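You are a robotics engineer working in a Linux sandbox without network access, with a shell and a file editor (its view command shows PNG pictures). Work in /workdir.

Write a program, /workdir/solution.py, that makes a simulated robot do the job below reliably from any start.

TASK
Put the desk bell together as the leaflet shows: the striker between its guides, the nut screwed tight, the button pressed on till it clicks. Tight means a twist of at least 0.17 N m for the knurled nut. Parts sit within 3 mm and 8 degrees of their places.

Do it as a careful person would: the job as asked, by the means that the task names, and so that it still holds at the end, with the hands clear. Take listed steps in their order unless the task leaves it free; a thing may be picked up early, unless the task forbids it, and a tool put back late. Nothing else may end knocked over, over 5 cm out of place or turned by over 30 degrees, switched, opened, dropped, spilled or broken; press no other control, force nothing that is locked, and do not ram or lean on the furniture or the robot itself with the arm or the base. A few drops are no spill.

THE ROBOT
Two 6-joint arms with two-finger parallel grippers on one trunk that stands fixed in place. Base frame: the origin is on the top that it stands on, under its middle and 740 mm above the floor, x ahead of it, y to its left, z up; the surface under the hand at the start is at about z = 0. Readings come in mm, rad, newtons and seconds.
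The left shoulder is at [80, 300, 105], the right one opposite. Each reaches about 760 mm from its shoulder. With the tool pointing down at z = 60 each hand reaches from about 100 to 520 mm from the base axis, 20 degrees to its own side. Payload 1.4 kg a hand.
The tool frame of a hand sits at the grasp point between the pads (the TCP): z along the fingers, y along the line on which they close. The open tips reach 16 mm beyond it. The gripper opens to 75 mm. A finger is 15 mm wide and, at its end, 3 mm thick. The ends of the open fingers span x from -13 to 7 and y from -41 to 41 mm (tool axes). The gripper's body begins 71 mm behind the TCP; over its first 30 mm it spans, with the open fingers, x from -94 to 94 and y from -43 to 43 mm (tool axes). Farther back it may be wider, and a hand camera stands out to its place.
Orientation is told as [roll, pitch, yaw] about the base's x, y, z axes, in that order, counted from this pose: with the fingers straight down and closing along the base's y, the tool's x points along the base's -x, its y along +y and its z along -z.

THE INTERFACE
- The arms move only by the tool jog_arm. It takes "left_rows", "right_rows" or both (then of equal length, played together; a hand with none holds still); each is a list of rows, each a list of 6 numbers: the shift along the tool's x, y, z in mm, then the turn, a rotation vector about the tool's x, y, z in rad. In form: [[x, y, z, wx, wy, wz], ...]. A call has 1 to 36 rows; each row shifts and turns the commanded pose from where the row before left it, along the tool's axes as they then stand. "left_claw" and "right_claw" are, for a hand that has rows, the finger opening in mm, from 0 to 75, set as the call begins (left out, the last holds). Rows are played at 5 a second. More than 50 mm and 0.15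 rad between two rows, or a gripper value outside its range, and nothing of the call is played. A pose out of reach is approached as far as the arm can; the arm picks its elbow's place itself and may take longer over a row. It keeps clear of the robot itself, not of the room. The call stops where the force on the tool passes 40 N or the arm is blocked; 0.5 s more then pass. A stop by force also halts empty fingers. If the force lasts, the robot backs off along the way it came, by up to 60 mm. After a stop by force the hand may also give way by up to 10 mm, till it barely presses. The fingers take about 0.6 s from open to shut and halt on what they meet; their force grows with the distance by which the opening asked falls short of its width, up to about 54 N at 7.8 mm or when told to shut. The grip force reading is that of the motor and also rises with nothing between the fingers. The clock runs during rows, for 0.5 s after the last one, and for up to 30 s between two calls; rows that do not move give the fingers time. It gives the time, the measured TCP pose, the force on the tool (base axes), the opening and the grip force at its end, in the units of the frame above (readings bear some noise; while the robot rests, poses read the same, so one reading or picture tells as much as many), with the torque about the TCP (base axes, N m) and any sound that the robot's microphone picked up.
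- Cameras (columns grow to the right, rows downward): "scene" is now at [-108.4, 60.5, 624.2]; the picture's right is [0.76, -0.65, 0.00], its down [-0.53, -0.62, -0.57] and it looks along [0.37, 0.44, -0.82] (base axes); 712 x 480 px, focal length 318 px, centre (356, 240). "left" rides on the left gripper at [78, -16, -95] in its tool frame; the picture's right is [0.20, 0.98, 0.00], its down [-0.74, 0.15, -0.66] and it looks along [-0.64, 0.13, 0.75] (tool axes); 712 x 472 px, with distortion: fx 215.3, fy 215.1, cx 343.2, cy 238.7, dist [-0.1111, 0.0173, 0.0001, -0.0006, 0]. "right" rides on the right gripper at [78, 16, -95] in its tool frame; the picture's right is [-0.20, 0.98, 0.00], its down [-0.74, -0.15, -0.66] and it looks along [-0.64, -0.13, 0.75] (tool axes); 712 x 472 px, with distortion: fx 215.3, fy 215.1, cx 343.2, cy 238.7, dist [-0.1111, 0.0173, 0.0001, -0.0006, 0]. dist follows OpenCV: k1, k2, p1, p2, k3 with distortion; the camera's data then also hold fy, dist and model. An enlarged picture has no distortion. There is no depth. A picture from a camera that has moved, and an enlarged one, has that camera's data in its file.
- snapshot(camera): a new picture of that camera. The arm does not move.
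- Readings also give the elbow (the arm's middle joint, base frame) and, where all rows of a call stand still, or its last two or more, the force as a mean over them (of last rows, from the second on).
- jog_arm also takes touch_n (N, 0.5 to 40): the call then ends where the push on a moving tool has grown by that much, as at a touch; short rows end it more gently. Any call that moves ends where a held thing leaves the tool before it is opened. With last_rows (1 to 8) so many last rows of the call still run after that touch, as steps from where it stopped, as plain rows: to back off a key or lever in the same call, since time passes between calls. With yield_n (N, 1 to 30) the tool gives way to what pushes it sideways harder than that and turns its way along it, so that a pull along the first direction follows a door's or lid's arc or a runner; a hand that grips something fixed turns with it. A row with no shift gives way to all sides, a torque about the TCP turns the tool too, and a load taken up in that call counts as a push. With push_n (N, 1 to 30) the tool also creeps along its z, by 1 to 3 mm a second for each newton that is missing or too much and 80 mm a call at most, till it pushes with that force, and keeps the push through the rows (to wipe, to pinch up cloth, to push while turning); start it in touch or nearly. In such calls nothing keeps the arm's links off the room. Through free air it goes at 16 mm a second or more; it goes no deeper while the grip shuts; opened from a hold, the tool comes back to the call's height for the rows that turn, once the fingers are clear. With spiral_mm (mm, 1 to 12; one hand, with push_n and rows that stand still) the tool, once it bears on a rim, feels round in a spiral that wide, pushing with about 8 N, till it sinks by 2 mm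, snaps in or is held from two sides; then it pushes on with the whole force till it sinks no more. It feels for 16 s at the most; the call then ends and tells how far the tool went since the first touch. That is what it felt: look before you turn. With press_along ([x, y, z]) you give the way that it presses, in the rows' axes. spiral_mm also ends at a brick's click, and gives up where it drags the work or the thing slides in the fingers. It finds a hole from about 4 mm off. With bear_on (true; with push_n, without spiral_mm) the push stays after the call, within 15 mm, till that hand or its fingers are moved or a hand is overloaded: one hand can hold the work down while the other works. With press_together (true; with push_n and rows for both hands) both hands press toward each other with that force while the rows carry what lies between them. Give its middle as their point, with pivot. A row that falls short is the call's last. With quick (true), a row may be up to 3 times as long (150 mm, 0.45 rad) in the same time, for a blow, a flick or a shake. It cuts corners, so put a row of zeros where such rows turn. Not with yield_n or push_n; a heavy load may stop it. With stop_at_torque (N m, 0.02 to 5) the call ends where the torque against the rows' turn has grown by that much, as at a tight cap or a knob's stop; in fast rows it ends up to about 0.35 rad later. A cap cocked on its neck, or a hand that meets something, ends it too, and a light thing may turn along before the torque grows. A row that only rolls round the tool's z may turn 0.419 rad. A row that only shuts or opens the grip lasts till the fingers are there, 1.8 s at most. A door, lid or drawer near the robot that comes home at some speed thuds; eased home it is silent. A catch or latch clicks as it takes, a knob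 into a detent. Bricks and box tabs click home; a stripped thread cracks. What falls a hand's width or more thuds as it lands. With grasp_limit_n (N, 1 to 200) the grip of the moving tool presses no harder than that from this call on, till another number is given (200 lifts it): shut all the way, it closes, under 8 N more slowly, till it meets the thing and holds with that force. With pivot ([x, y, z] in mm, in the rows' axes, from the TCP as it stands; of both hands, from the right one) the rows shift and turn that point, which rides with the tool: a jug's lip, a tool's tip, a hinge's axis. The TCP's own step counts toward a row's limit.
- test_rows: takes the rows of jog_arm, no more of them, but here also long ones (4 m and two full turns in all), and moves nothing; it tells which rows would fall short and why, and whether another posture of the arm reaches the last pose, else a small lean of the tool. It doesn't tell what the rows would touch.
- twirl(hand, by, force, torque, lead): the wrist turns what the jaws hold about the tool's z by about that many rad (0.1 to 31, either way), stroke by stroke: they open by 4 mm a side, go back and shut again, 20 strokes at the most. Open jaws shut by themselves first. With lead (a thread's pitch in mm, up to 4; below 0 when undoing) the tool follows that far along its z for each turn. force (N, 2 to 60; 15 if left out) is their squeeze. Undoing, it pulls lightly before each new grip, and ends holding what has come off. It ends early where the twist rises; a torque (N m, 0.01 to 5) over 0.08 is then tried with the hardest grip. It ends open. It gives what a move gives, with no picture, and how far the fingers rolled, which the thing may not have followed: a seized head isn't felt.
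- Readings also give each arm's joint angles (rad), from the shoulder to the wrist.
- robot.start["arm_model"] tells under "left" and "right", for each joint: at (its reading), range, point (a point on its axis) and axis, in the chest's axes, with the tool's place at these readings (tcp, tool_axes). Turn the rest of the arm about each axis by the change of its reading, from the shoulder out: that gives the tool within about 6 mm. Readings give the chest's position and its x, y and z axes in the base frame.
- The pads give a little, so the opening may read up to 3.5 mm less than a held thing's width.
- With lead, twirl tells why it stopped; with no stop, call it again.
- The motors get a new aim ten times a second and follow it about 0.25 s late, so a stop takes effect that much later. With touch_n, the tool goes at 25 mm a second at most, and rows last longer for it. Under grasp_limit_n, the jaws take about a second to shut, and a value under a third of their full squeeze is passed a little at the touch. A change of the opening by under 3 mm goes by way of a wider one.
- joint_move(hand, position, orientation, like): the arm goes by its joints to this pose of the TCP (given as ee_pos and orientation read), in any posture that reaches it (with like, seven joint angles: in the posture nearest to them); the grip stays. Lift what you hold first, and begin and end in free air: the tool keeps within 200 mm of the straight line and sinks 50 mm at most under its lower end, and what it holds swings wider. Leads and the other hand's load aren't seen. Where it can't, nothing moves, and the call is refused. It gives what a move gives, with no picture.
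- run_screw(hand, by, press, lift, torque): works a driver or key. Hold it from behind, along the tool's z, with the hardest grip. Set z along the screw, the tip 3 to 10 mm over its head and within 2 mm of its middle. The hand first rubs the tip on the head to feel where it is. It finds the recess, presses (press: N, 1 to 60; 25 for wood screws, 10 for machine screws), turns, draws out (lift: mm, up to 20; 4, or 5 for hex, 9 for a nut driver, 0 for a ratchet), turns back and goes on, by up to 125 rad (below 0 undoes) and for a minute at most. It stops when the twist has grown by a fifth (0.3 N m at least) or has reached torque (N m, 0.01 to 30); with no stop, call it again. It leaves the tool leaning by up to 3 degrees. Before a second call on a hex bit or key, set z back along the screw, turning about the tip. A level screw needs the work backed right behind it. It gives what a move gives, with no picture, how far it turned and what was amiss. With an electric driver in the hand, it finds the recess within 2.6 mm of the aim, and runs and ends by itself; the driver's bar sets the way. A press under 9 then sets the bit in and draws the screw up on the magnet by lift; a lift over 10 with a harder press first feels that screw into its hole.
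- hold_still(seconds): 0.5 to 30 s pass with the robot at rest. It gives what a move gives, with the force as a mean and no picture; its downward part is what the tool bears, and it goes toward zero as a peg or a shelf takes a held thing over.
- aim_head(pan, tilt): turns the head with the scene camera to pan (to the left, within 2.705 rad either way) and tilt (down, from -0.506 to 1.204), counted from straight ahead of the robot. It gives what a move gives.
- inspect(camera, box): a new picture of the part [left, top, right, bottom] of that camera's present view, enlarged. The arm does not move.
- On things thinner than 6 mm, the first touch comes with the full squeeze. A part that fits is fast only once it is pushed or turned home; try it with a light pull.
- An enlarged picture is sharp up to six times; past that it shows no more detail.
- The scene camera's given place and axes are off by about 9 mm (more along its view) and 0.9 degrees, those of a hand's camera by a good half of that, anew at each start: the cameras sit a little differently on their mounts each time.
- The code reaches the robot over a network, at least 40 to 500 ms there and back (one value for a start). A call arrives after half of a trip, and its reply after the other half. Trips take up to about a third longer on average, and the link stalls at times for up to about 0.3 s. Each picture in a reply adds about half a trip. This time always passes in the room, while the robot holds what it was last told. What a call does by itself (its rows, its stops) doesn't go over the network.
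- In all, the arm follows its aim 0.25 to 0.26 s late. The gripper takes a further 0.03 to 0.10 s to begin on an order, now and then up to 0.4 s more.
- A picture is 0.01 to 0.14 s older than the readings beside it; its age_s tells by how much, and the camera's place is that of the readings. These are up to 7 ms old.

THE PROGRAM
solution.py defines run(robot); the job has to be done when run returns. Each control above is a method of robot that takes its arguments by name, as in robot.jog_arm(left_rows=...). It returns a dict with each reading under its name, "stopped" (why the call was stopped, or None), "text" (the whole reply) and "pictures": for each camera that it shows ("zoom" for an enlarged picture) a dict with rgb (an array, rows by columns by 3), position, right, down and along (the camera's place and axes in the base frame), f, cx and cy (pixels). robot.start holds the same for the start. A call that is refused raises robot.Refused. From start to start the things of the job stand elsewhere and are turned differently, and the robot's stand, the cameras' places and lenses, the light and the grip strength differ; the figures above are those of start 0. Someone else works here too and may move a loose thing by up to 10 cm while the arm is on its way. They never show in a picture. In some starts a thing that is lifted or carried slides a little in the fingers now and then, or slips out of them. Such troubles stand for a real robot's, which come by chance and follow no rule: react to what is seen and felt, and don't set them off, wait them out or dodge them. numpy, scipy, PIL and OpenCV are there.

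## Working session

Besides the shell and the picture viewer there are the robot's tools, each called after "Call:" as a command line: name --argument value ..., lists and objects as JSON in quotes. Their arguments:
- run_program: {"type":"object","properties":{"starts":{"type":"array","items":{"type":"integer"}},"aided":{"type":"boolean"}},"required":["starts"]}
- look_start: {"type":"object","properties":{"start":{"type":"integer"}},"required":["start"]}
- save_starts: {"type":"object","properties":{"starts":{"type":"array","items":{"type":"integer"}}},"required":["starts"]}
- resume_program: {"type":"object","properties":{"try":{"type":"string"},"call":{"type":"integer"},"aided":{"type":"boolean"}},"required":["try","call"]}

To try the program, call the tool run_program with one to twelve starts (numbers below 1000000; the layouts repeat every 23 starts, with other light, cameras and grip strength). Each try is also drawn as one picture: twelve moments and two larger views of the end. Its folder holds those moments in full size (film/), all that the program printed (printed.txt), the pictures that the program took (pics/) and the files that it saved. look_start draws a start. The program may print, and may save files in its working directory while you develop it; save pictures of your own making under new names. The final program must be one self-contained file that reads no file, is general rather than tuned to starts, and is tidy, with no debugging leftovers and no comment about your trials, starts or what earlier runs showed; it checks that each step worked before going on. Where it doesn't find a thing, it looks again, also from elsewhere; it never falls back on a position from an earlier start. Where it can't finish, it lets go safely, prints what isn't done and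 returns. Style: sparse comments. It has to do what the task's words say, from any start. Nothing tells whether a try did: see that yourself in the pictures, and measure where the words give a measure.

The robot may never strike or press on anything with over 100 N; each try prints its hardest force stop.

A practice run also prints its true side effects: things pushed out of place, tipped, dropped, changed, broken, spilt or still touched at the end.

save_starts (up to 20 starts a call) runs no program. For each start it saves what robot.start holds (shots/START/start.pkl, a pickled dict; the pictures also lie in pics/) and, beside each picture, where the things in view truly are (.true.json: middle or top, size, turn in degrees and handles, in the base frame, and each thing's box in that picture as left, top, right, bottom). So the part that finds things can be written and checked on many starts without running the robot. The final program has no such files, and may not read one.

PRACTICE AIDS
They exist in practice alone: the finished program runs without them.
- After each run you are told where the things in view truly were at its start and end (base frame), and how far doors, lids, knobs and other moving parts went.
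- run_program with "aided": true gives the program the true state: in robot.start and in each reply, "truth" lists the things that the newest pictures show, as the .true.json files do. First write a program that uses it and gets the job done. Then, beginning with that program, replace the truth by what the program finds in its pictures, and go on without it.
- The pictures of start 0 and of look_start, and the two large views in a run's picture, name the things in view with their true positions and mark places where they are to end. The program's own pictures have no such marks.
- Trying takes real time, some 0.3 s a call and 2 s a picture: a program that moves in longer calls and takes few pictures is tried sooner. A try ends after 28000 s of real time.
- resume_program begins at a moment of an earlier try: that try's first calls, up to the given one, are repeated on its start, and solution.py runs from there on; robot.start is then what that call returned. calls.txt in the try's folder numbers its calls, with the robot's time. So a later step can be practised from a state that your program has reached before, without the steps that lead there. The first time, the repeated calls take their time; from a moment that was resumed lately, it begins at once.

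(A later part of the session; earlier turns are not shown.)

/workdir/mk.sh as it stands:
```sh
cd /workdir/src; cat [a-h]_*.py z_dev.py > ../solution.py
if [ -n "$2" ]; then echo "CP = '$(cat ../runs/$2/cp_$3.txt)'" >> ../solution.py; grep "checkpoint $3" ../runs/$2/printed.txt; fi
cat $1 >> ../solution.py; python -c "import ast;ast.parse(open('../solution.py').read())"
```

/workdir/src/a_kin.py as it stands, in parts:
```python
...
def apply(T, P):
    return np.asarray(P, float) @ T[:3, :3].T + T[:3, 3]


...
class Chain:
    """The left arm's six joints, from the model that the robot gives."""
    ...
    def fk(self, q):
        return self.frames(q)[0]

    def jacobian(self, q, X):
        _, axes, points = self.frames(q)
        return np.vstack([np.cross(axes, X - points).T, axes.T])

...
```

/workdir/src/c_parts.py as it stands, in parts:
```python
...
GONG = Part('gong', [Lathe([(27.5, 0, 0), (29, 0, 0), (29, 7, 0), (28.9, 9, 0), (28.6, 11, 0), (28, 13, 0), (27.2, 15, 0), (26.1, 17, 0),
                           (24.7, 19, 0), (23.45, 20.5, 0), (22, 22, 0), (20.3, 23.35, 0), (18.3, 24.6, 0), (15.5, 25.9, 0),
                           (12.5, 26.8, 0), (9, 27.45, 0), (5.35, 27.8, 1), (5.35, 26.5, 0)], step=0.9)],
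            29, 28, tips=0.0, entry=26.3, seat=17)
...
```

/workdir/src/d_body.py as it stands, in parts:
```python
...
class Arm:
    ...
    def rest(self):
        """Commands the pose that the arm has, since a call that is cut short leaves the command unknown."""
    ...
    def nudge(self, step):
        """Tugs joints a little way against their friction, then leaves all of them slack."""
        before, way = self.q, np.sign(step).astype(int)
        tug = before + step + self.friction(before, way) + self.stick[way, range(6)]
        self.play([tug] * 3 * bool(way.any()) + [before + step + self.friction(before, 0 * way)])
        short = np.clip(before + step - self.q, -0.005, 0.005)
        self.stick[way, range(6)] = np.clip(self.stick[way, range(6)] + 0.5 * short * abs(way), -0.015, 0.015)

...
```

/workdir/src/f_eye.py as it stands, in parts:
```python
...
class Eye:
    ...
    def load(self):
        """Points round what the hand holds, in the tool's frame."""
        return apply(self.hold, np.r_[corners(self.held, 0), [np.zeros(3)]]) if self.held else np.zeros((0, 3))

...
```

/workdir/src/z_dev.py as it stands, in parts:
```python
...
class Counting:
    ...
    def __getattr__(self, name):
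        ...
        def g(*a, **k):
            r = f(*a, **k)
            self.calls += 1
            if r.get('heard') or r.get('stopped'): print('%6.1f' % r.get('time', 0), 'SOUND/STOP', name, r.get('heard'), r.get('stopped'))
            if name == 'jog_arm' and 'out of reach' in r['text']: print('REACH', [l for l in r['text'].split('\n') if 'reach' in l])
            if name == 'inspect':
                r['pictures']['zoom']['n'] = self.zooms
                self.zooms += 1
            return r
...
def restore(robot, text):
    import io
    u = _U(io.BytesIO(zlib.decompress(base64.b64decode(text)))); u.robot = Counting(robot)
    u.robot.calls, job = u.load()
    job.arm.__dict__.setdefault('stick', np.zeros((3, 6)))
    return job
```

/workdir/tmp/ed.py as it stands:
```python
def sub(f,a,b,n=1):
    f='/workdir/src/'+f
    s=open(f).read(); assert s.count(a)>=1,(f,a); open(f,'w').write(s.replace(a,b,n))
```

```bash
cd /workdir && cat > tmp/j1.py <<'E'
import pickle, numpy as np
exec(''.join(open(f'src/{n}.py').read() for n in ['a_kin','b_vis','c_parts','d_body']))
np.set_printoptions(precision=3, suppress=True, linewidth=200)
st=pickle.load(open('shots/8/start.pkl','rb'))
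ch=Chain(st)
print(ch.lo,ch.hi, ch.shoulder, ch.upper, ch.fore, ch.neck, ch.wrist)
L=pickle.load(open('runs/045_start8/fits.pkl','rb'))
for e in L:
    if e['held']=='gong' and e['tag'].startswith('held') and e['id']<110:
        q=e['q']; T=ch.fk(q); X=apply(T@e['hold'],[0,0,26.3])
        J=ch.jacobian(q,X)
        K=J.copy(); K[:2]-=np.outer(J[:2,1]/J[2,1],J[2])
        print(e['id'],q,e['aim']-q,X, e['places']['foot'][:3,3]); print('   J4',J[:3,3],'J2',J[:3,1],'J5',J[:3,4],'eff',K[:2,3],K[:2,4])
E
./py tmp/j1.py | head -40
```

```text
[-2.583 -1.536  0.035 -1.536  0.035 -2.059] [3.019 2.059 3.054 1.536 3.107 2.059] (20.00098996783438+105j) (-0.017345728936490445+264.01872508992267j) (245.03548468139562+60.04939305558156j) (-0.049368828303272494-74.02024112044813j) [ -43.956    0.016 -166.294]
75 [ 0.326 -0.257  2.524  1.03   1.499  0.365] [-0.02  -0.001 -0.002  0.003 -0.004  0.027] [146.161 241.806  28.591] [227.484 126.343  -0.07 ]
   J4 [-209.053   70.696   79.229] J2 [-72.382  24.478 -80.167] J5 [ 46.02  149.389 -27.22 ] eff [-280.587   94.887] [ 70.597 141.078]
76 [ 0.353 -0.302  2.435  1.14   1.499  0.347] [-0.018 -0.019 -0.012  0.037  0.002  0.02 ] [150.109 237.241  54.678] [227.484 126.343  -0.07 ]
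   J4 [-208.845   76.969   74.629] J2 [-47.217  17.402 -86.157] J5 [ 50.677 148.016 -27.517] eff [-249.744   92.042] [ 65.758 142.458]
77 [ 1.134 -0.108  2.131  1.176  1.717 -1.501] [-0.032  0.033  0.006 -0.024 -0.012  0.006] [217.469 128.803  91.728] [227.484 126.343  -0.07 ]
   J4 [-94.189 201.797  16.48 ] J2 [  -5.613   12.027 -201.689] J5 [136.945  59.481  70.084] eff [-94.648 202.78 ] [134.995  63.66 ]
79 [ 1.15  -0.07   2.222  1.033  1.717 -1.506] [-0.022 -0.001 -0.003  0.    -0.     0.008] [216.634 122.229  61.233] [226.326 127.001   0.129]
   J4 [-90.989 203.369  13.089] J2 [ -17.874   39.951 -206.197] J5 [137.369  58.125  70.223] eff [-92.123 205.905] [131.282  71.731]
81 [ 1.477 -0.131  2.236  1.278  2.33  -1.656] [-0.026  0.002 -0.005  0.006 -0.002  0.013] [220.769 120.815 141.734] [226.008 125.495   0.188]
   J4 [-14.215 151.275  33.535] J2 [   3.437  -36.573 -173.43 ] J5 [ 84.374 -26.446 139.056] eff [-13.551 144.203] [ 87.13 -55.77]
83 [ 1.6   -0.182  2.253  1.503  2.574 -1.689] [-0.029  0.011 -0.008  0.004  0.     0.009] [213.651 124.268 189.903] [225.517 125.59    0.232]
   J4 [  3.221 109.877  44.855] J2 [  -2.488  -84.866 -151.157] J5 [ 42.614 -67.744 144.044] eff [ 2.483 84.694] [  40.243 -148.617]
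85 [ 1.6   -0.182  2.253  1.503  2.574 -1.689] [-0.029  0.011 -0.008  0.004  0.     0.009] [213.631 124.314 189.871] [225.058 126.091   0.261]
   J4 [  3.222 109.909  44.9  ] J2 [  -2.487  -84.835 -151.111] J5 [ 42.662 -67.737 144.025] eff [ 2.483 84.701] [  40.291 -148.594]
87 [ 1.6   -0.182  2.253  1.503  2.574 -1.689] [-0.029  0.011 -0.008  0.004  0.     0.009] [213.61  124.317 189.856] [224.966 126.369   0.296]
   J4 [  3.222 109.924  44.902] J2 [  -2.486  -84.82  -151.109] J5 [ 42.677 -67.728 144.006] eff [ 2.483 84.72 ] [  40.307 -148.561]
89 [ 1.157 -0.068  2.222  1.028  1.728 -1.496] [-0.019  0.    -0.005  0.    -0.001  0.01 ] [217.055 121.257  61.601] [224.969 126.529   0.322]
   J4 [-89.238 203.262  12.886] J2 [ -17.446   39.738 -206.758] J5 [136.958  56.965  71.807] eff [-90.326 205.738] [130.898  70.766]
91 [ 1.473 -0.131  2.234  1.258  2.316 -1.625] [-0.024  0.009 -0.003 -0.     0.     0.013] [220.556 119.746 139.99 ] [225.079 126.808   0.324]
   J4 [-15.038 153.434  32.066] J2 [   3.413  -34.823 -175.045] J5 [ 86.047 -22.634 138.71 ] eff [-14.413 147.055] [ 88.752 -50.228]
93 [ 1.595 -0.159  2.244  1.482  2.56  -1.653] [-0.029  0.006 -0.004  0.002  0.     0.008] [213.864 121.654 186.061] [225.438 126.419   0.311]
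   J4 [  2.707 111.357  46.508] J2 [  -1.97   -81.037 -154.556] J5 [ 45.034 -66.331 143.976] eff [ 2.114 86.972] [  43.198 -141.821]
95 [ 1.595 -0.159  2.244  1.482  2.56  -1.653] [-0.029  0.006 -0.004  0.002  0.     0.008] [213.844 121.675 186.   ] [225.473 126.356   0.321]
   J4 [  2.708 111.418  46.528] J2 [  -1.968  -80.976 -154.536] J5 [ 45.097 -66.324 143.958] eff [ 2.116 87.037] [  43.264 -141.758]
97 [ 1.595 -0.159  2.244  1.482  2.56  -1.653] [-0.029  0.006 -0.004  0.002  0.     0.008] [213.839 121.673 185.972] [225.571 126.214   0.327]
   J4 [  2.709 111.446  46.527] J2 [  -1.968  -80.948 -154.537] J5 [ 45.122 -66.322 143.953] eff [ 2.117 87.075] [  43.289 -141.726]
99 [ 1.145 -0.061  2.225  1.026  1.723 -1.501] [-0.016 -0.001 -0.003  0.    -0.001  0.013] [218.302 123.343  59.097] [225.583 126.167   0.337]
   J4 [-91.775 202.405  14.408] J2 [ -18.956   41.806 -206.22 ] J5 [136.805  58.257  71.054] eff [-93.099 205.326] [130.273  72.662]
101 [ 1.482 -0.12   2.239  1.248  2.337 -1.611] [-0.028  0.002 -0.003  0.006  0.001  0.01 ] [220.727 117.631 139.763] [225.622 126.44    0.343]
   J4 [-13.367 150.31   32.921] J2 [   3.079  -34.626 -175.879] J5 [ 82.951 -24.888 140.211] eff [-12.791 143.829] [ 85.406 -52.492]
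103 [ 1.604 -0.192  2.25   1.506  2.656 -1.705] [-0.019  0.014 -0.005  0.017 -0.007  0.027] [215.802 118.174 203.747] [225.505 126.493   0.357]
   J4 [ 3.289 98.709 37.699] J2 [  -3.288  -98.693 -156.54 ] J5 [ 29.291 -67.28  147.47 ] eff [ 2.497 74.941] [  26.193 -160.254]
105 [ 1.604 -0.192  2.25   1.506  2.656 -1.705] [-0.019  0.014 -0.005  0.017 -0.007  0.027] [215.783 118.213 203.685] [225.586 126.382   0.367]
   J4 [ 3.291 98.772 37.738] J2 [  -3.286  -98.63  -156.501] J5 [ 29.365 -67.274 147.452] eff [ 2.498 74.988] [  26.268 -160.201]
107 [ 1.604 -0.192  2.25   1.506  2.656 -1.705] [-0.019  0.014 -0.005  0.017 -0.007  0.027] [215.799 118.222 203.672] [225.623 126.346   0.371]
   J4 [ 3.291 98.784 37.747] J2 [  -3.286  -98.618 -156.492] J5 [ 29.379 -67.281 147.466] eff [ 2.499 74.997] [  26.283 -160.211]
109 [ 1.143 -0.058  2.222  1.037  1.723 -1.501] [-0.014 -0.001 -0.003  0.    -0.001  0.013] [217.953 125.166  59.29 ] [225.666 126.293   0.373]
   J4 [-92.119 202.089  16.862] J2 [ -18.959   41.593 -204.558] J5 [137.036  57.832  70.998] eff [-93.682 205.517] [130.456  72.268]
```

```bash
cd /workdir && cat > tmp/j2.py <<'E'
import pickle, numpy as np, sys
np.set_printoptions(precision=0, suppress=True, linewidth=200)
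L=pickle.load(open(f'runs/{sys.argv[1]}/fits.pkl','rb'))
last=None
for e in L[:int(sys.argv[2])]:
    if last is None or abs(e['q']-last).max()>1e-3:
        print(e['id'],e['tag'].ljust(16),(e['q']*1000),(e['aim']-e['q'])*1000, np.sign(np.round((e['q']-(last if last is not None else 0))/0.004)))
    last=e['q']
E
./py tmp/j2.py 045_start8 82
```

```text
1 leaflet          [  12.  442. 1262. 1438. 1552.   17.] [-2.  0.  0.  0.  1. -1.] [1. 1. 1. 1. 1. 1.]
2 leaflet          [-1759.   194.  1283.  1353.  1574.    -2.] [ -2.  19. -20.  16.  16. -12.] [-1. -1.  1. -1.  1. -1.]
3 fingers          [ 817.  -89. 1822. 1187. 1555.  -12.] [  9. -18.  11. -18.  -2.  11.] [ 1. -1.  1. -1. -1. -1.]
5 foot             [ 635.   28. 1852. 1285. 1571.  744.] [-10.  18.  16.  16.  14.  13.] [-1.  1.  1.  1.  1.  1.]
6 foot             [ 571. -124. 2014. 1272. 1560. 1443.] [-14. -16.  16. -21. -16.  17.] [-1. -1.  1. -1. -1.  1.]
7 foot             [ 874. -155. 1993. 1237. 1946. 1309.] [  7. -18. -23. -23.  23. -13.] [ 1. -1. -1. -1.  1. -1.]
8 foot             [ 799.  243. 1663. 1408. 1557.  -35.] [ -7.  21. -23.  20. -18. -19.] [-1.  1. -1.  1. -1. -1.]
9 foot             [  773.  -188.  2039.  1119.  1260. -1033.] [ -8. -18.  20. -22. -18. -19.] [-1. -1.  1. -1. -1. -1.]
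10 foot             [ 1035.   -96.  2000.  1265.  1559. -1407.] [ 10.  16. -23.  17.  18. -17.] [ 1.  1. -1.  1.  1. -1.]
11 striker          [-250.   70. 1792. 1197. 1559.  -31.] [-12.  15. -17. -23. -17.  13.] [-1.  1. -1. -1.  0.  1.]
12 striker          [-225.  162. 1972. 1045. 1555. -316.] [ -0.  19.  23. -40. -15. -14.] [ 1.  1.  1. -1. -1. -1.]
13 striker          [-230.  164. 2002. 1007. 1559. -307.] [-10.  20.  18. -26.  -2.  12.] [-1.  1.  1. -1.  1.  1.]
14 striker          [-232.  201. 2053.  920. 1555. -307.] [-11.  21.  16. -30. -15.   1.] [-1.  1.  1. -1. -1.  0.]
15 held striker     [-234.  201. 2053.  909. 1553. -309.] [ -9.  21.  16. -19. -13.   3.] [-1.  0.  0. -1. -1. -1.]
16 held striker     [-227.  164. 1981. 1016. 1555. -309.] [ -0. -26. -18.  17.   1.   1.] [ 1. -1. -1.  1.  1.  0.]
17 held striker     [ 895.   38. 1960. 1182. 1543. -567.] [ -3.  20.  18. -34.  -9. -16.] [ 1. -1. -1.  1. -1. -1.]
19 held striker     [ 895.   38. 1984. 1148. 1555. -557.] [-1. -3. -4.  2.  3.  1.] [ 0.  0.  1. -1.  1.  1.]
21 held striker     [ 897.   37. 1984. 1138. 1562. -555.] [ 2. -3. -3.  1.  3. -1.] [ 1.  0.  0. -1.  1.  1.]
23 held striker     [ 895.   79. 1984. 1140. 1562. -557.] [ 4. 22. -3. -2.  1.  3.] [-1.  1.  0.  1.  0. -1.]
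25 held striker     [ 885.   79. 2093.  997. 1550. -569.] [-14.  -4.  14. -22. -17. -13.] [-1.  0.  1. -1. -1. -1.]
27 held striker     [ 890.   93. 2119.  958. 1552. -560.] [  2.  22.  16. -25.   1.  13.] [ 1.  1.  1. -1.  1.  1.]
29 foot             [ 887.   33. 1976. 1155. 1552. -562.] [  2. -20. -25.  24.   1.   3.] [-1. -1. -1.  1.  0. -1.]
31 spacer           [-456.  379. 1403. 1271. 1567.  -33.] [ -8. -19.  16. -23.  -9.   2.] [-1.  1. -1.  1.  1.  1.]
32 spacer           [-452.  457. 1534. 1183. 1555.  -98.] [  4.  25.  13. -28. -14.  -8.] [ 1.  1.  1. -1. -1. -1.]
33 spacer           [-443.  468. 1566. 1133. 1557.  -93.] [  7.  22.  20. -25.   1.  18.] [ 1.  1.  1. -1.  1.  1.]
34 spacer           [-450.  487. 1604. 1077. 1557.  -87.] [-10.  21.  20. -27.   1.  13.] [-1.  1.  1. -1.  0.  1.]
35 held spacer      [-450.  487. 1604. 1073. 1557.  -87.] [-10.  21.  20. -23.   1.  13.] [ 0.  0.  0. -1.  0.  0.]
36 held spacer      [-445.  466. 1527. 1168. 1559.  -87.] [  1. -32. -19.  19.  -1.   1.] [ 1. -1. -1.  1.  1.  0.]
37 held spacer      [  990.   -94.  2037.  1239.  1543. -1475.] [ -4.  11.  21. -35.  -5. -12.] [ 1. -1.  1.  1. -1. -1.]
39 held spacer      [  976.   -99.  2061.  1210.  1552. -1475.] [ 0. -3. -3.  0.  1.  1.] [-1. -1.  1. -1.  1.  0.]
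41 held spacer      [  981.   -99.  2059.  1201.  1557. -1473.] [ 2. -3. -3.  0.  2.  1.] [ 1.  0.  0. -1.  1.  1.]
43 held spacer      [  981.   -99.  2059.  1201.  1555. -1473.] [ 2. -3. -3.  0. -0.  1.] [ 0.  0.  0.  0. -1.  0.]
45 held spacer      [  983.   -47.  2058.  1203.  1559. -1473.] [ 0. 14. -2. -1. -3.  1.] [1. 1. 0. 1. 1. 0.]
47 held spacer      [  977.   -58.  2197.  1028.  1553. -1475.] [-10. -20.  22. -29. -14. -13.] [-1. -1.  1. -1. -1. -1.]
50 foot             [  981.   -87.  2089.  1161.  1555. -1478.] [  5. -25. -17.  20.   3.   2.] [ 1. -1. -1.  1.  1. -1.]
52 washer           [  61.   52. 1820. 1192. 1569.  -33.] [ -1.  16.  18. -23. -10.   3.] [-1.  1. -1.  1.  1.  1.]
53 washer           [  66.  140. 1957. 1080. 1566.   26.] [ -2.  18.  18. -33.  -7.   6.] [ 1.  1.  1. -1. -1.  1.]
54 washer           [  68.  155. 2004. 1011. 1562.   38.] [  1.  18.  18. -25. -17.  12.] [ 1.  1.  1. -1. -1.  1.]
55 washer           [  68.  173. 2032.  960. 1560.   37.] [  2.  22.  19. -28. -16. -16.] [ 0.  1.  1. -1. -1.  0.]
56 held washer      [  70.  175. 2037.  953. 1559.   33.] [  0.  20.  14. -21. -15. -12.] [ 1.  1.  1. -1.  0. -1.]
57 held washer      [  70.  138. 1967. 1052. 1562.   33.] [  3. -24. -22.  23.   0.   1.] [ 0. -1. -1.  1.  1.  0.]
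58 held washer      [ 634.  -91. 2098. 1152. 1555. 1300.] [  1.  18.  13. -29.   8.  15.] [ 1. -1.  1.  1. -1.  1.]
60 held washer      [ 642.  -93. 2121. 1122. 1569. 1323.] [ 2. -3. -3.  2.  1. -1.] [ 1. -1.  1. -1.  1.  1.]
62 held washer      [ 641.  -93. 2119. 1117. 1571. 1323.] [ 2. -3. -3.  0. -0.  1.] [ 0.  0.  0. -1.  1.  0.]
64 held washer      [ 642.  -45. 2117. 1115. 1573. 1323.] [ 1. 16. -1.  3. -1.  1.] [ 0.  1. -1. -1.  1.  0.]
66 held washer      [ 639.  -63. 2175. 1042. 1569. 1323.] [-12. -19.  19. -28. -14. -15.] [-1. -1.  1. -1. -1.  0.]
68 foot             [ 642.  -91. 2093. 1141. 1571. 1321.] [  7. -19. -25.  27.   3.   3.] [ 1. -1. -1.  1.  1. -1.]
70 gong             [ 525. -403. 2192. 1276. 1569.  -23.] [ -1. -14.  13. -25. -10.  -8.] [-1. -1.  1.  1. -1. -1.]
71 gong             [ 286. -321. 2447. 1166. 1501.  400.] [-21.   4.  29. -20. -11.  36.] [-1.  1.  1. -1. -1.  1.]
72 gong             [ 286. -311. 2463. 1133. 1496.  405.] [-23.   5.  32. -16. -21.  48.] [ 0.  1.  1. -1. -1.  1.]
73 gong             [ 286. -257. 2525. 1028. 1496.  412.] [-21.   8.  32. -23. -22.  42.] [ 0.  1.  1. -1.  0.  1.]
74 gong             [ 319. -255. 2524. 1030. 1499.  370.] [-13.  -3.  -2.   3.  -4.  22.] [ 1.  1.  0.  1.  1. -1.]
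75 held gong        [ 326. -257. 2524. 1030. 1499.  365.] [-20.  -1.  -2.   3.  -4.  27.] [ 1. -1.  0.  0.  0. -1.]
76 held gong        [ 353. -302. 2435. 1140. 1499.  347.] [-18. -19. -12.  37.   2.  20.] [ 1. -1. -1.  1.  0. -1.]
77 held gong        [ 1134.  -108.  2131.  1176.  1717. -1501.] [-32.  33.   6. -24. -12.   6.] [ 1.  1. -1.  1.  1. -1.]
79 held gong        [ 1150.   -70.  2222.  1033.  1717. -1506.] [-22.  -1.  -3.   0.  -0.   8.] [ 1.  1.  1. -1.  0. -1.]
81 held gong        [ 1477.  -131.  2236.  1278.  2330. -1656.] [-26.   2.  -5.   6.  -2.  13.] [ 1. -1.  1.  1.  1. -1.]
```

```bash
cd /workdir && ./py - <<'E'
from ed import sub
sub('z_dev.py',"""            if name == 'jog_arm' and 'out of reach' in r['text']: print('REACH', [l for l in r['text'].split('\\n') if 'reach' in l])
""","""            if name in ('jog_arm', 'joint_move'):
                odd = [l for l in r['text'].split('\\n') if l.strip() and not re.match(r'(time|left_|right_|chest|head pan|heard)', l)]
                if odd: print('%6.1f' % r.get('time', 0), 'TEXT', name, odd)
""")
E
cat > src/t10.py <<'E'
def run(robot):
    job = restore(robot, CP)
    arm = job.arm
    take = arm.take
    def t(reply):
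        r = take(reply)
        print('   q', arm.q * 1000, 'last aim-q', (arm.aim - arm.q) * 1000)
        return r
    job.take(GONG)
    print(arm.reply['text'], list(arm.reply))
    print((arm.aim - arm.q) * 1000)
    for i in range(3):
        arm.nudge(np.zeros(6)); print('nudge', arm.q * 1000, (arm.aim - arm.q) * 1000)
    arm.rest(); print('rest', arm.q * 1000, (arm.aim - arm.q) * 1000, arm.reply['text'])
    for i in range(3):
        arm.nudge(np.zeros(6)); print('nudge', arm.q * 1000, (arm.aim - arm.q) * 1000)
E
sh mk.sh t10.py 045_start8 beforegong
```

```text
checkpoint beforegong after call 186
```

Call:
resume_program --try "045_start8" --call 186

```text
start 8: the program ran to its end; ended at 315 s after 63 calls; force stops 0; side effects: bell gong is still touched; picture: runs/046_start8/film.png
truly, at the start (base frame, mm): bell foot middle [221.0, 127.0, 28.0], turned 98.0 degrees; bell striker middle [299.0, 369.0, 8.0], turned 177.0 degrees; bell spacer middle [363.0, 449.0, 11.0], turned -25.0 degrees; fibre washer middle [310.0, 279.0, 16.0], turned -153.0 degrees; bell gong middle [148.0, 241.0, 14.0], turned 55.0 degrees; bell plunger middle [398.0, 325.0, 36.0], turned -153.0 degrees; knurled nut middle [115.0, 70.0, 5.0], turned 23.0 degrees; bell button middle [-8.0, 249.0, 6.0], turned -35.0 degrees; bell parts board middle [354.0, 302.0, 13.0], turned -153.0 degrees; bell leaflet middle [357.0, -45.0, 133.0], turned -147.0 degrees
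truly, at the end (base frame, mm): bell foot middle [221.0, 128.0, 28.0], turned 98.0 degrees; bell striker middle [220.0, 136.0, 21.0], turned 98.0 degrees; bell spacer middle [221.0, 128.0, 28.0], turned 174.0 degrees; fibre washer middle [221.0, 128.0, 41.0], turned -110.0 degrees; bell gong middle [149.0, 241.0, 39.0], turned 55.0 degrees; bell plunger middle [398.0, 325.0, 36.0], turned -153.0 degrees; knurled nut middle [115.0, 70.0, 5.0], turned 23.0 degrees; bell button middle [-8.0, 249.0, 6.0], turned -35.0 degrees; bell parts board middle [354.0, 302.0, 13.0], turned -153.0 degrees; bell leaflet middle [357.0, -45.0, 133.0], turned -147.0 degrees
38, 0.92, 1.468, 0.176]
right_elbow: [-78.8, -318.1, 315.1]
left joints allow a turn about the tool's z of: [0.175, -0.524]
chest position: [0.1, -0.0, 105.0]
chest axes: [[1.0, 0.0, 0.0], [0.0, 1.0, 0.0], [0.0, 0.0, 1.0]]
head pan, tilt: [0.548, 0.948] ['stopped', 'text', 'time', 'left_ee_pos', 'left_orientation', 'left_wrist_force', 'left_ft_torque', 'left_grip_width', 'left_gripper_force', 'left_joint angles', 'left_elbow', 'right_ee_pos', 'right_orientation', 'right_wrist_force', 'right_ft_torque', 'right_grip_width', 'right_gripper_force', 'right_joint angles', 'right_elbow', "left joints allow a turn about the tool's z of", 'chest position', 'chest axes', 'head pan, tilt', 'pictures']
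[  0.54 -14.62 -24.95  30.5    1.24   0.77]
 308.7 TEXT jog_arm ["left joints allow a turn about the tool's z of: [0.175, -0.524]"]
nudge [ 354. -293. 2442. 1145. 1510.  311.] [ 2. -1. -2. -4.  1.  1.]
 309.8 TEXT jog_arm ["left joints allow a turn about the tool's z of: [0.175, -0.524]"]
nudge [ 354. -293. 2442. 1145. 1510.  312.] [ 2. -3. -3.  0.  1.  0.]
 310.9 TEXT jog_arm ["left joints allow a turn about the tool's z of: [0.175, -0.524]"]
nudge [ 356. -293. 2442. 1145. 1510.  312.] [ 0. -3. -3.  0.  1.  1.]
rest [ 354. -293. 2442. 1147. 1510.  311.] [ 2.  0.  0. -2.  0.  1.] time: 312.0
left_ee_pos: [149.1, 241.8, 44.1]
left_orientation: [-0.011, 0.166, -0.038]
left_wrist_force: [-0.5, 0.8, -0.7]
left_ft_torque: [0.0, 0.0, -0.01]
left_grip_width: 57.3
left_gripper_force: 19.1
left_joint angles: [0.354, -0.293, 0.0, 2.442, 1.147, 1.51, 0.311]
left_elbow: [7.1, 319.0, 358.0]
right_ee_pos: [302.4, -243.8, 303.5]
right_orientation: [0.379, -0.993, -0.196]
right_wrist_force: [1.2, 0.0, 0.8]
right_ft_torque: [-0.01, -0.03, 0.03]
right_grip_width: 75.0
right_gripper_force: 0.1
right_joint angles: [0.129, -0.651, 0.0, 1.838, 0.92, 1.468, 0.176]
right_elbow: [-78.8, -318.1, 315.1]
chest position: [0.1, -0.0, 105.0]
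chest axes: [[1.0, 0.0, 0.0], [0.0, 1.0, 0.0], [0.0, 0.0, 1.0]]
head pan, tilt: [0.548, 0.948]
 313.1 TEXT jog_arm ["left joints allow a turn about the tool's z of: [0.175, -0.524]"]
nudge [ 353. -293. 2442. 1147. 1510.  311.] [ 3. -3. -3.  0.  1.  1.]
 314.2 TEXT jog_arm ["left joints allow a turn about the tool's z of: [0.175, -0.524]"]
nudge [ 354. -293. 2442. 1147. 1510.  311.] [ 1. -3. -3.  0.  1.  1.]
 315.3 TEXT jog_arm ["left joints allow a turn about the tool's z of: [0.175, -0.524]"]
nudge [ 354. -293. 2442. 1147. 1510.  311.] [ 2. -3. -3.  0.  1.  1.]
```

```bash
cd /workdir && grep -v "left joints allow a turn about the tool's z of: \[[^]]*\]\"\]$" runs/046_start8/printed.txt | head -30 | cut -c1-300; grep TEXT runs/046_start8/printed.txt | head -12 | cut -c1-300; sed -n 186,245p runs/045_start8/calls.txt | tr '\n' ';'; echo; sed -n 186,245p runs/046_start8/calls.txt | tr '\n' ';'
```

```text
 276.4 [1] gong 0.851 True [151.11 241.39   0.  ] -0.000 moved [-6.53 -2.74  0.  ] sur 0.029 scale 1.001
 276.4 grip gong -0.150 58 False [ 0.35 -0.24  2.52  1.    1.52  0.35]
 296.2 [2] gong 0.692 True [151.24 241.04   0.02] 180.000 moved [ 0.13 -0.35  0.02] sur 0.851 scale 1.005
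 298.4 [3] gong 0.697 True [152.   240.8    0.02] 180.000 moved [ 0.76 -0.24 -0.  ] sur 23.052 scale 0.996
 300.6 [4] gong 0.715 True [152.2  240.61   0.01] 180.000 moved [ 0.2  -0.2  -0.01] sur 1.429 scale 0.998
 300.6 miss [-0.99 -0.74 -0.28] -0.737
 300.6 before [ 1.01  0.75 -0.28]
 304.3 shut 57.300 19.400
 304.3 [5] held gong 0.849 d [-1.03 -0.8  -0.63] [-0.4   0.51 -0.  ] y -0.023 scale 0.992
 306.8 [6] held gong 0.863 d [-0.2  -0.03 -0.39] [-0.06  0.05 -0.  ] y -0.045 scale 0.997
time: 306.8
left_ee_pos: [149.7, 241.7, 43.5]
left_orientation: [-0.012, 0.162, -0.038]
left_wrist_force: [0.6, 1.0, -3.8]
left_ft_torque: [-0.02, -0.06, -0.03]
left_grip_width: 57.3
left_gripper_force: 19.5
left_joint angles: [0.354, -0.291, 0.0, 2.443, 1.141, 1.51, 0.311]
left_elbow: [8.1, 319.2, 358.1]
right_ee_pos: [302.4, -243.8, 303.5]
right_orientation: [0.379, -0.993, -0.196]
right_wrist_force: [0.2, -0.4, 0.2]
right_ft_torque: [-0.02, -0.01, -0.02]
right_grip_width: 75.0
right_gripper_force: 0.1
right_joint angles: [0.129, -0.651, 0.0, 1.838, 0.92, 1.468, 0.176]
right_elbow: [-78.8, -318.1, 315.1]
left joints allow a turn about the tool's z of: [0.175, -0.524]
chest position: [0.1, -0.0, 105.0]
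chest axes: [[1.0, 0.0, 0.0], [0.0, 1.0, 0.0], [0.0, 0.0, 1.0]]
 269.2 TEXT jog_arm ["left joints allow a turn about the tool's z of: [3.665, -0.698]"]
 276.4 TEXT jog_arm ["left joints allow a turn about the tool's z of: [2.269, -2.269]"]
 296.2 TEXT jog_arm ["left joints allow a turn about the tool's z of: [0.175, -0.349]"]
 298.4 TEXT jog_arm ["left joints allow a turn about the tool's z of: [0.175, -0.349]"]
 300.6 TEXT jog_arm ["left joints allow a turn about the tool's z of: [0.0, -0.524]"]
 304.3 TEXT jog_arm ["left joints allow a turn about the tool's z of: [0.0, -0.524]"]
 306.8 TEXT jog_arm ["left joints allow a turn about the tool's z of: [0.175, -0.524]"]
 308.7 TEXT jog_arm ["left joints allow a turn about the tool's z of: [0.175, -0.524]"]
 309.8 TEXT jog_arm ["left joints allow a turn about the tool's z of: [0.175, -0.524]"]
 310.9 TEXT jog_arm ["left joints allow a turn about the tool's z of: [0.175, -0.524]"]
 313.1 TEXT jog_arm ["left joints allow a turn about the tool's z of: [0.175, -0.524]"]
 314.2 TEXT jog_arm ["left joints allow a turn about the tool's z of: [0.175, -0.524]"]
186 267.5 s inspect;187 269.6 s jog_arm;188 269.9 s test_rows;189 270.3 s test_rows;190 270.7 s test_rows;191 276.6 s jog_arm;192 277.1 s inspect;193 277.8 s test_rows;194 278.2 s test_rows;195 278.5 s test_rows;196 278.9 s test_rows;197 279.3 s test_rows;198 279.8 s test_rows;199 280.1 s test_rows;200 280.5 s test_rows;201 281.1 s test_rows;202 281.4 s test_rows;203 281.8 s test_rows;204 282.2 s test_rows;205 282.6 s test_rows;206 283.1 s test_rows;207 283.5 s test_rows;208 284.0 s test_rows;209 284.4 s test_rows;210 284.9 s test_rows;211 285.3 s test_rows;212 285.7 s test_rows;213 286.1 s test_rows;214 286.6 s test_rows;215 287.0 s test_rows;216 287.4 s test_rows;217 287.8 s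 test_rows;218 288.2 s test_rows;219 288.6 s test_rows;220 289.0 s test_rows;221 289.4 s test_rows;222 289.9 s test_rows;223 290.2 s test_rows;224 290.6 s test_rows;225 290.9 s test_rows;226 291.3 s test_rows;227 291.7 s test_rows;228 292.1 s test_rows;229 292.5 s test_rows;230 292.9 s test_rows;231 293.4 s test_rows;232 293.8 s test_rows;233 294.2 s test_rows;234 297.5 s jog_arm;235 297.9 s inspect;236 299.7 s jog_arm;237 300.1 s inspect;238 301.9 s jog_arm;239 302.4 s inspect;240 304.3 s jog_arm;241 306.0 s jog_arm;242 306.4 s inspect;243 309.8 s jog_arm;244 310.2 s inspect;245 312.3 s jog_arm;
186 267.5 s inspect;187 269.2 s jog_arm;188 269.6 s test_rows;189 270.1 s test_rows;190 270.5 s test_rows;191 276.4 s jog_arm;192 276.8 s inspect;193 277.5 s test_rows;194 277.9 s test_rows;195 278.3 s test_rows;196 278.7 s test_rows;197 279.0 s test_rows;198 279.4 s test_rows;199 279.8 s test_rows;200 280.2 s test_rows;201 280.6 s test_rows;202 281.1 s test_rows;203 281.4 s test_rows;204 281.8 s test_rows;205 282.2 s test_rows;206 282.6 s test_rows;207 283.1 s test_rows;208 283.5 s test_rows;209 284.0 s test_rows;210 284.3 s test_rows;211 284.9 s test_rows;212 285.2 s test_rows;213 285.6 s test_rows;214 286.1 s test_rows;215 286.5 s test_rows;216 286.8 s test_rows;217 287.3 s test_rows;218 287.7 s test_rows;219 288.1 s test_rows;220 288.4 s test_rows;221 288.9 s test_rows;222 289.3 s test_rows;223 289.7 s test_rows;224 290.0 s test_rows;225 290.4 s test_rows;226 290.9 s test_rows;227 291.3 s test_rows;228 291.7 s test_rows;229 292.0 s test_rows;230 292.4 s test_rows;231 292.9 s test_rows;232 293.3 s test_rows;233 296.2 s jog_arm;234 296.6 s inspect;235 298.4 s jog_arm;236 298.8 s inspect;237 300.6 s jog_arm;238 301.0 s inspect;239 304.3 s jog_arm;240 304.7 s inspect;241 306.8 s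 jog_arm;242 307.2 s inspect;243 308.7 s jog_arm;244 309.8 s jog_arm;245 310.9 s jog_arm;
```

```bash
cd /workdir && cat > solution.py <<'E'
def run(robot):
    print({k: v for k, v in robot.start.items() if k not in ('pictures', 'arm_model') and not k.startswith('right')})
E
```

```text
(no output)
```

Call:
resume_program --try "045_start8" --call 234

```text
start 8: the program ran to its end; ended at 298 s after 0 calls; force stops 0; side effects: none; picture: runs/047_start8/film.png
truly, at the start (base frame, mm): bell foot middle [221.0, 127.0, 28.0], turned 98.0 degrees; bell striker middle [299.0, 369.0, 8.0], turned 177.0 degrees; bell spacer middle [363.0, 449.0, 11.0], turned -25.0 degrees; fibre washer middle [310.0, 279.0, 16.0], turned -153.0 degrees; bell gong middle [148.0, 241.0, 14.0], turned 55.0 degrees; bell plunger middle [398.0, 325.0, 36.0], turned -153.0 degrees; knurled nut middle [115.0, 70.0, 5.0], turned 23.0 degrees; bell button middle [-8.0, 249.0, 6.0], turned -35.0 degrees; bell parts board middle [354.0, 302.0, 13.0], turned -153.0 degrees; bell leaflet middle [357.0, -45.0, 133.0], turned -147.0 degrees
truly, at the end (base frame, mm): bell foot middle [221.0, 128.0, 28.0], turned 98.0 degrees; bell striker middle [220.0, 136.0, 21.0], turned 98.0 degrees; bell spacer middle [221.0, 128.0, 28.0], turned 174.0 degrees; fibre washer middle [221.0, 128.0, 41.0], turned -110.0 degrees; bell gong middle [148.0, 241.0, 14.0], turned 55.0 degrees; knurled nut middle [115.0, 70.0, 5.0], turned 23.0 degrees; bell button middle [-8.0, 249.0, 6.0], turned -35.0 degrees; bell parts board middle [354.0, 302.0, 13.0], turned -153.0 degrees; bell leaflet middle [357.0, -45.0, 133.0], turned -147.0 degrees
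{'stopped': None, 'text': "time: 297.5\nleft_ee_pos: [148.2, 244.0, 47.4]\nleft_orientation: [-0.005, 0.167, 0.119]\nleft_wrist_force: [-1.0, -0.8, 1.3]\nleft_ft_torque: [0.02, 0.06, 0.0]\nleft_grip_width: 74.4\nleft_gripper_force: 0.0\nleft_joint angles: [0.286, -0.321, 0.0, 2.447, 1.166, 1.501, 0.4]\nleft_elbow: [-1.1, 318.0, 356.1]\nright_ee_pos: [302.4, -243.8, 303.5]\nright_orientation: [0.379, -0.993, -0.196]\nright_wrist_force: [0.1, 0.7, -0.3]\nright_ft_torque: [0.01, -0.02, -0.02]\nright_grip_width: 75.0\nright_gripper_force: 0.1\nright_joint angles: [0.129, -0.651, 0.0, 1.838, 0.92, 1.468, 0.176]\nright_elbow: [-78.8, -318.1, 315.1]\nleft joints allow a turn about the tool's z of: [0.175, -0.175]\nchest position: [0.1, -0.0, 105.0]\nchest axes: [[1.0, 0.0, 0.0], [0.0, 1.0, 0.0], [0.0, 0.0, 1.0]]\nhead pan, tilt: [0.548, 0.948]", 'time': 297.5, 'left_ee_pos': [148.2, 244.0, 47.4], 'left_orientation': [-0.005, 0.167, 0.119], 'left_wrist_force': [-1.0, -0.8, 1.3], 'left_ft_torque': [0.02, 0.06, 0.0], 'left_grip_width': 74.4, 'left_gripper_force': 0.0, 'left_joint angles': [0.286, -0.321, 0.0, 2.447, 1.166, 1.501, 0.4], 'left_elbow': [-1.1, 318.0, 356.1], "left joints allow a turn about the tool's z of": [0.175, -0.175], 'chest position': [0.1, -0.0, 105.0], 'chest axes': [[1.0, 0.0, 0.0], [0.0, 1.0, 0.0], [0.0, 0.0, 1.0]], 'head pan, tilt': [0.548, 0.948]}
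```

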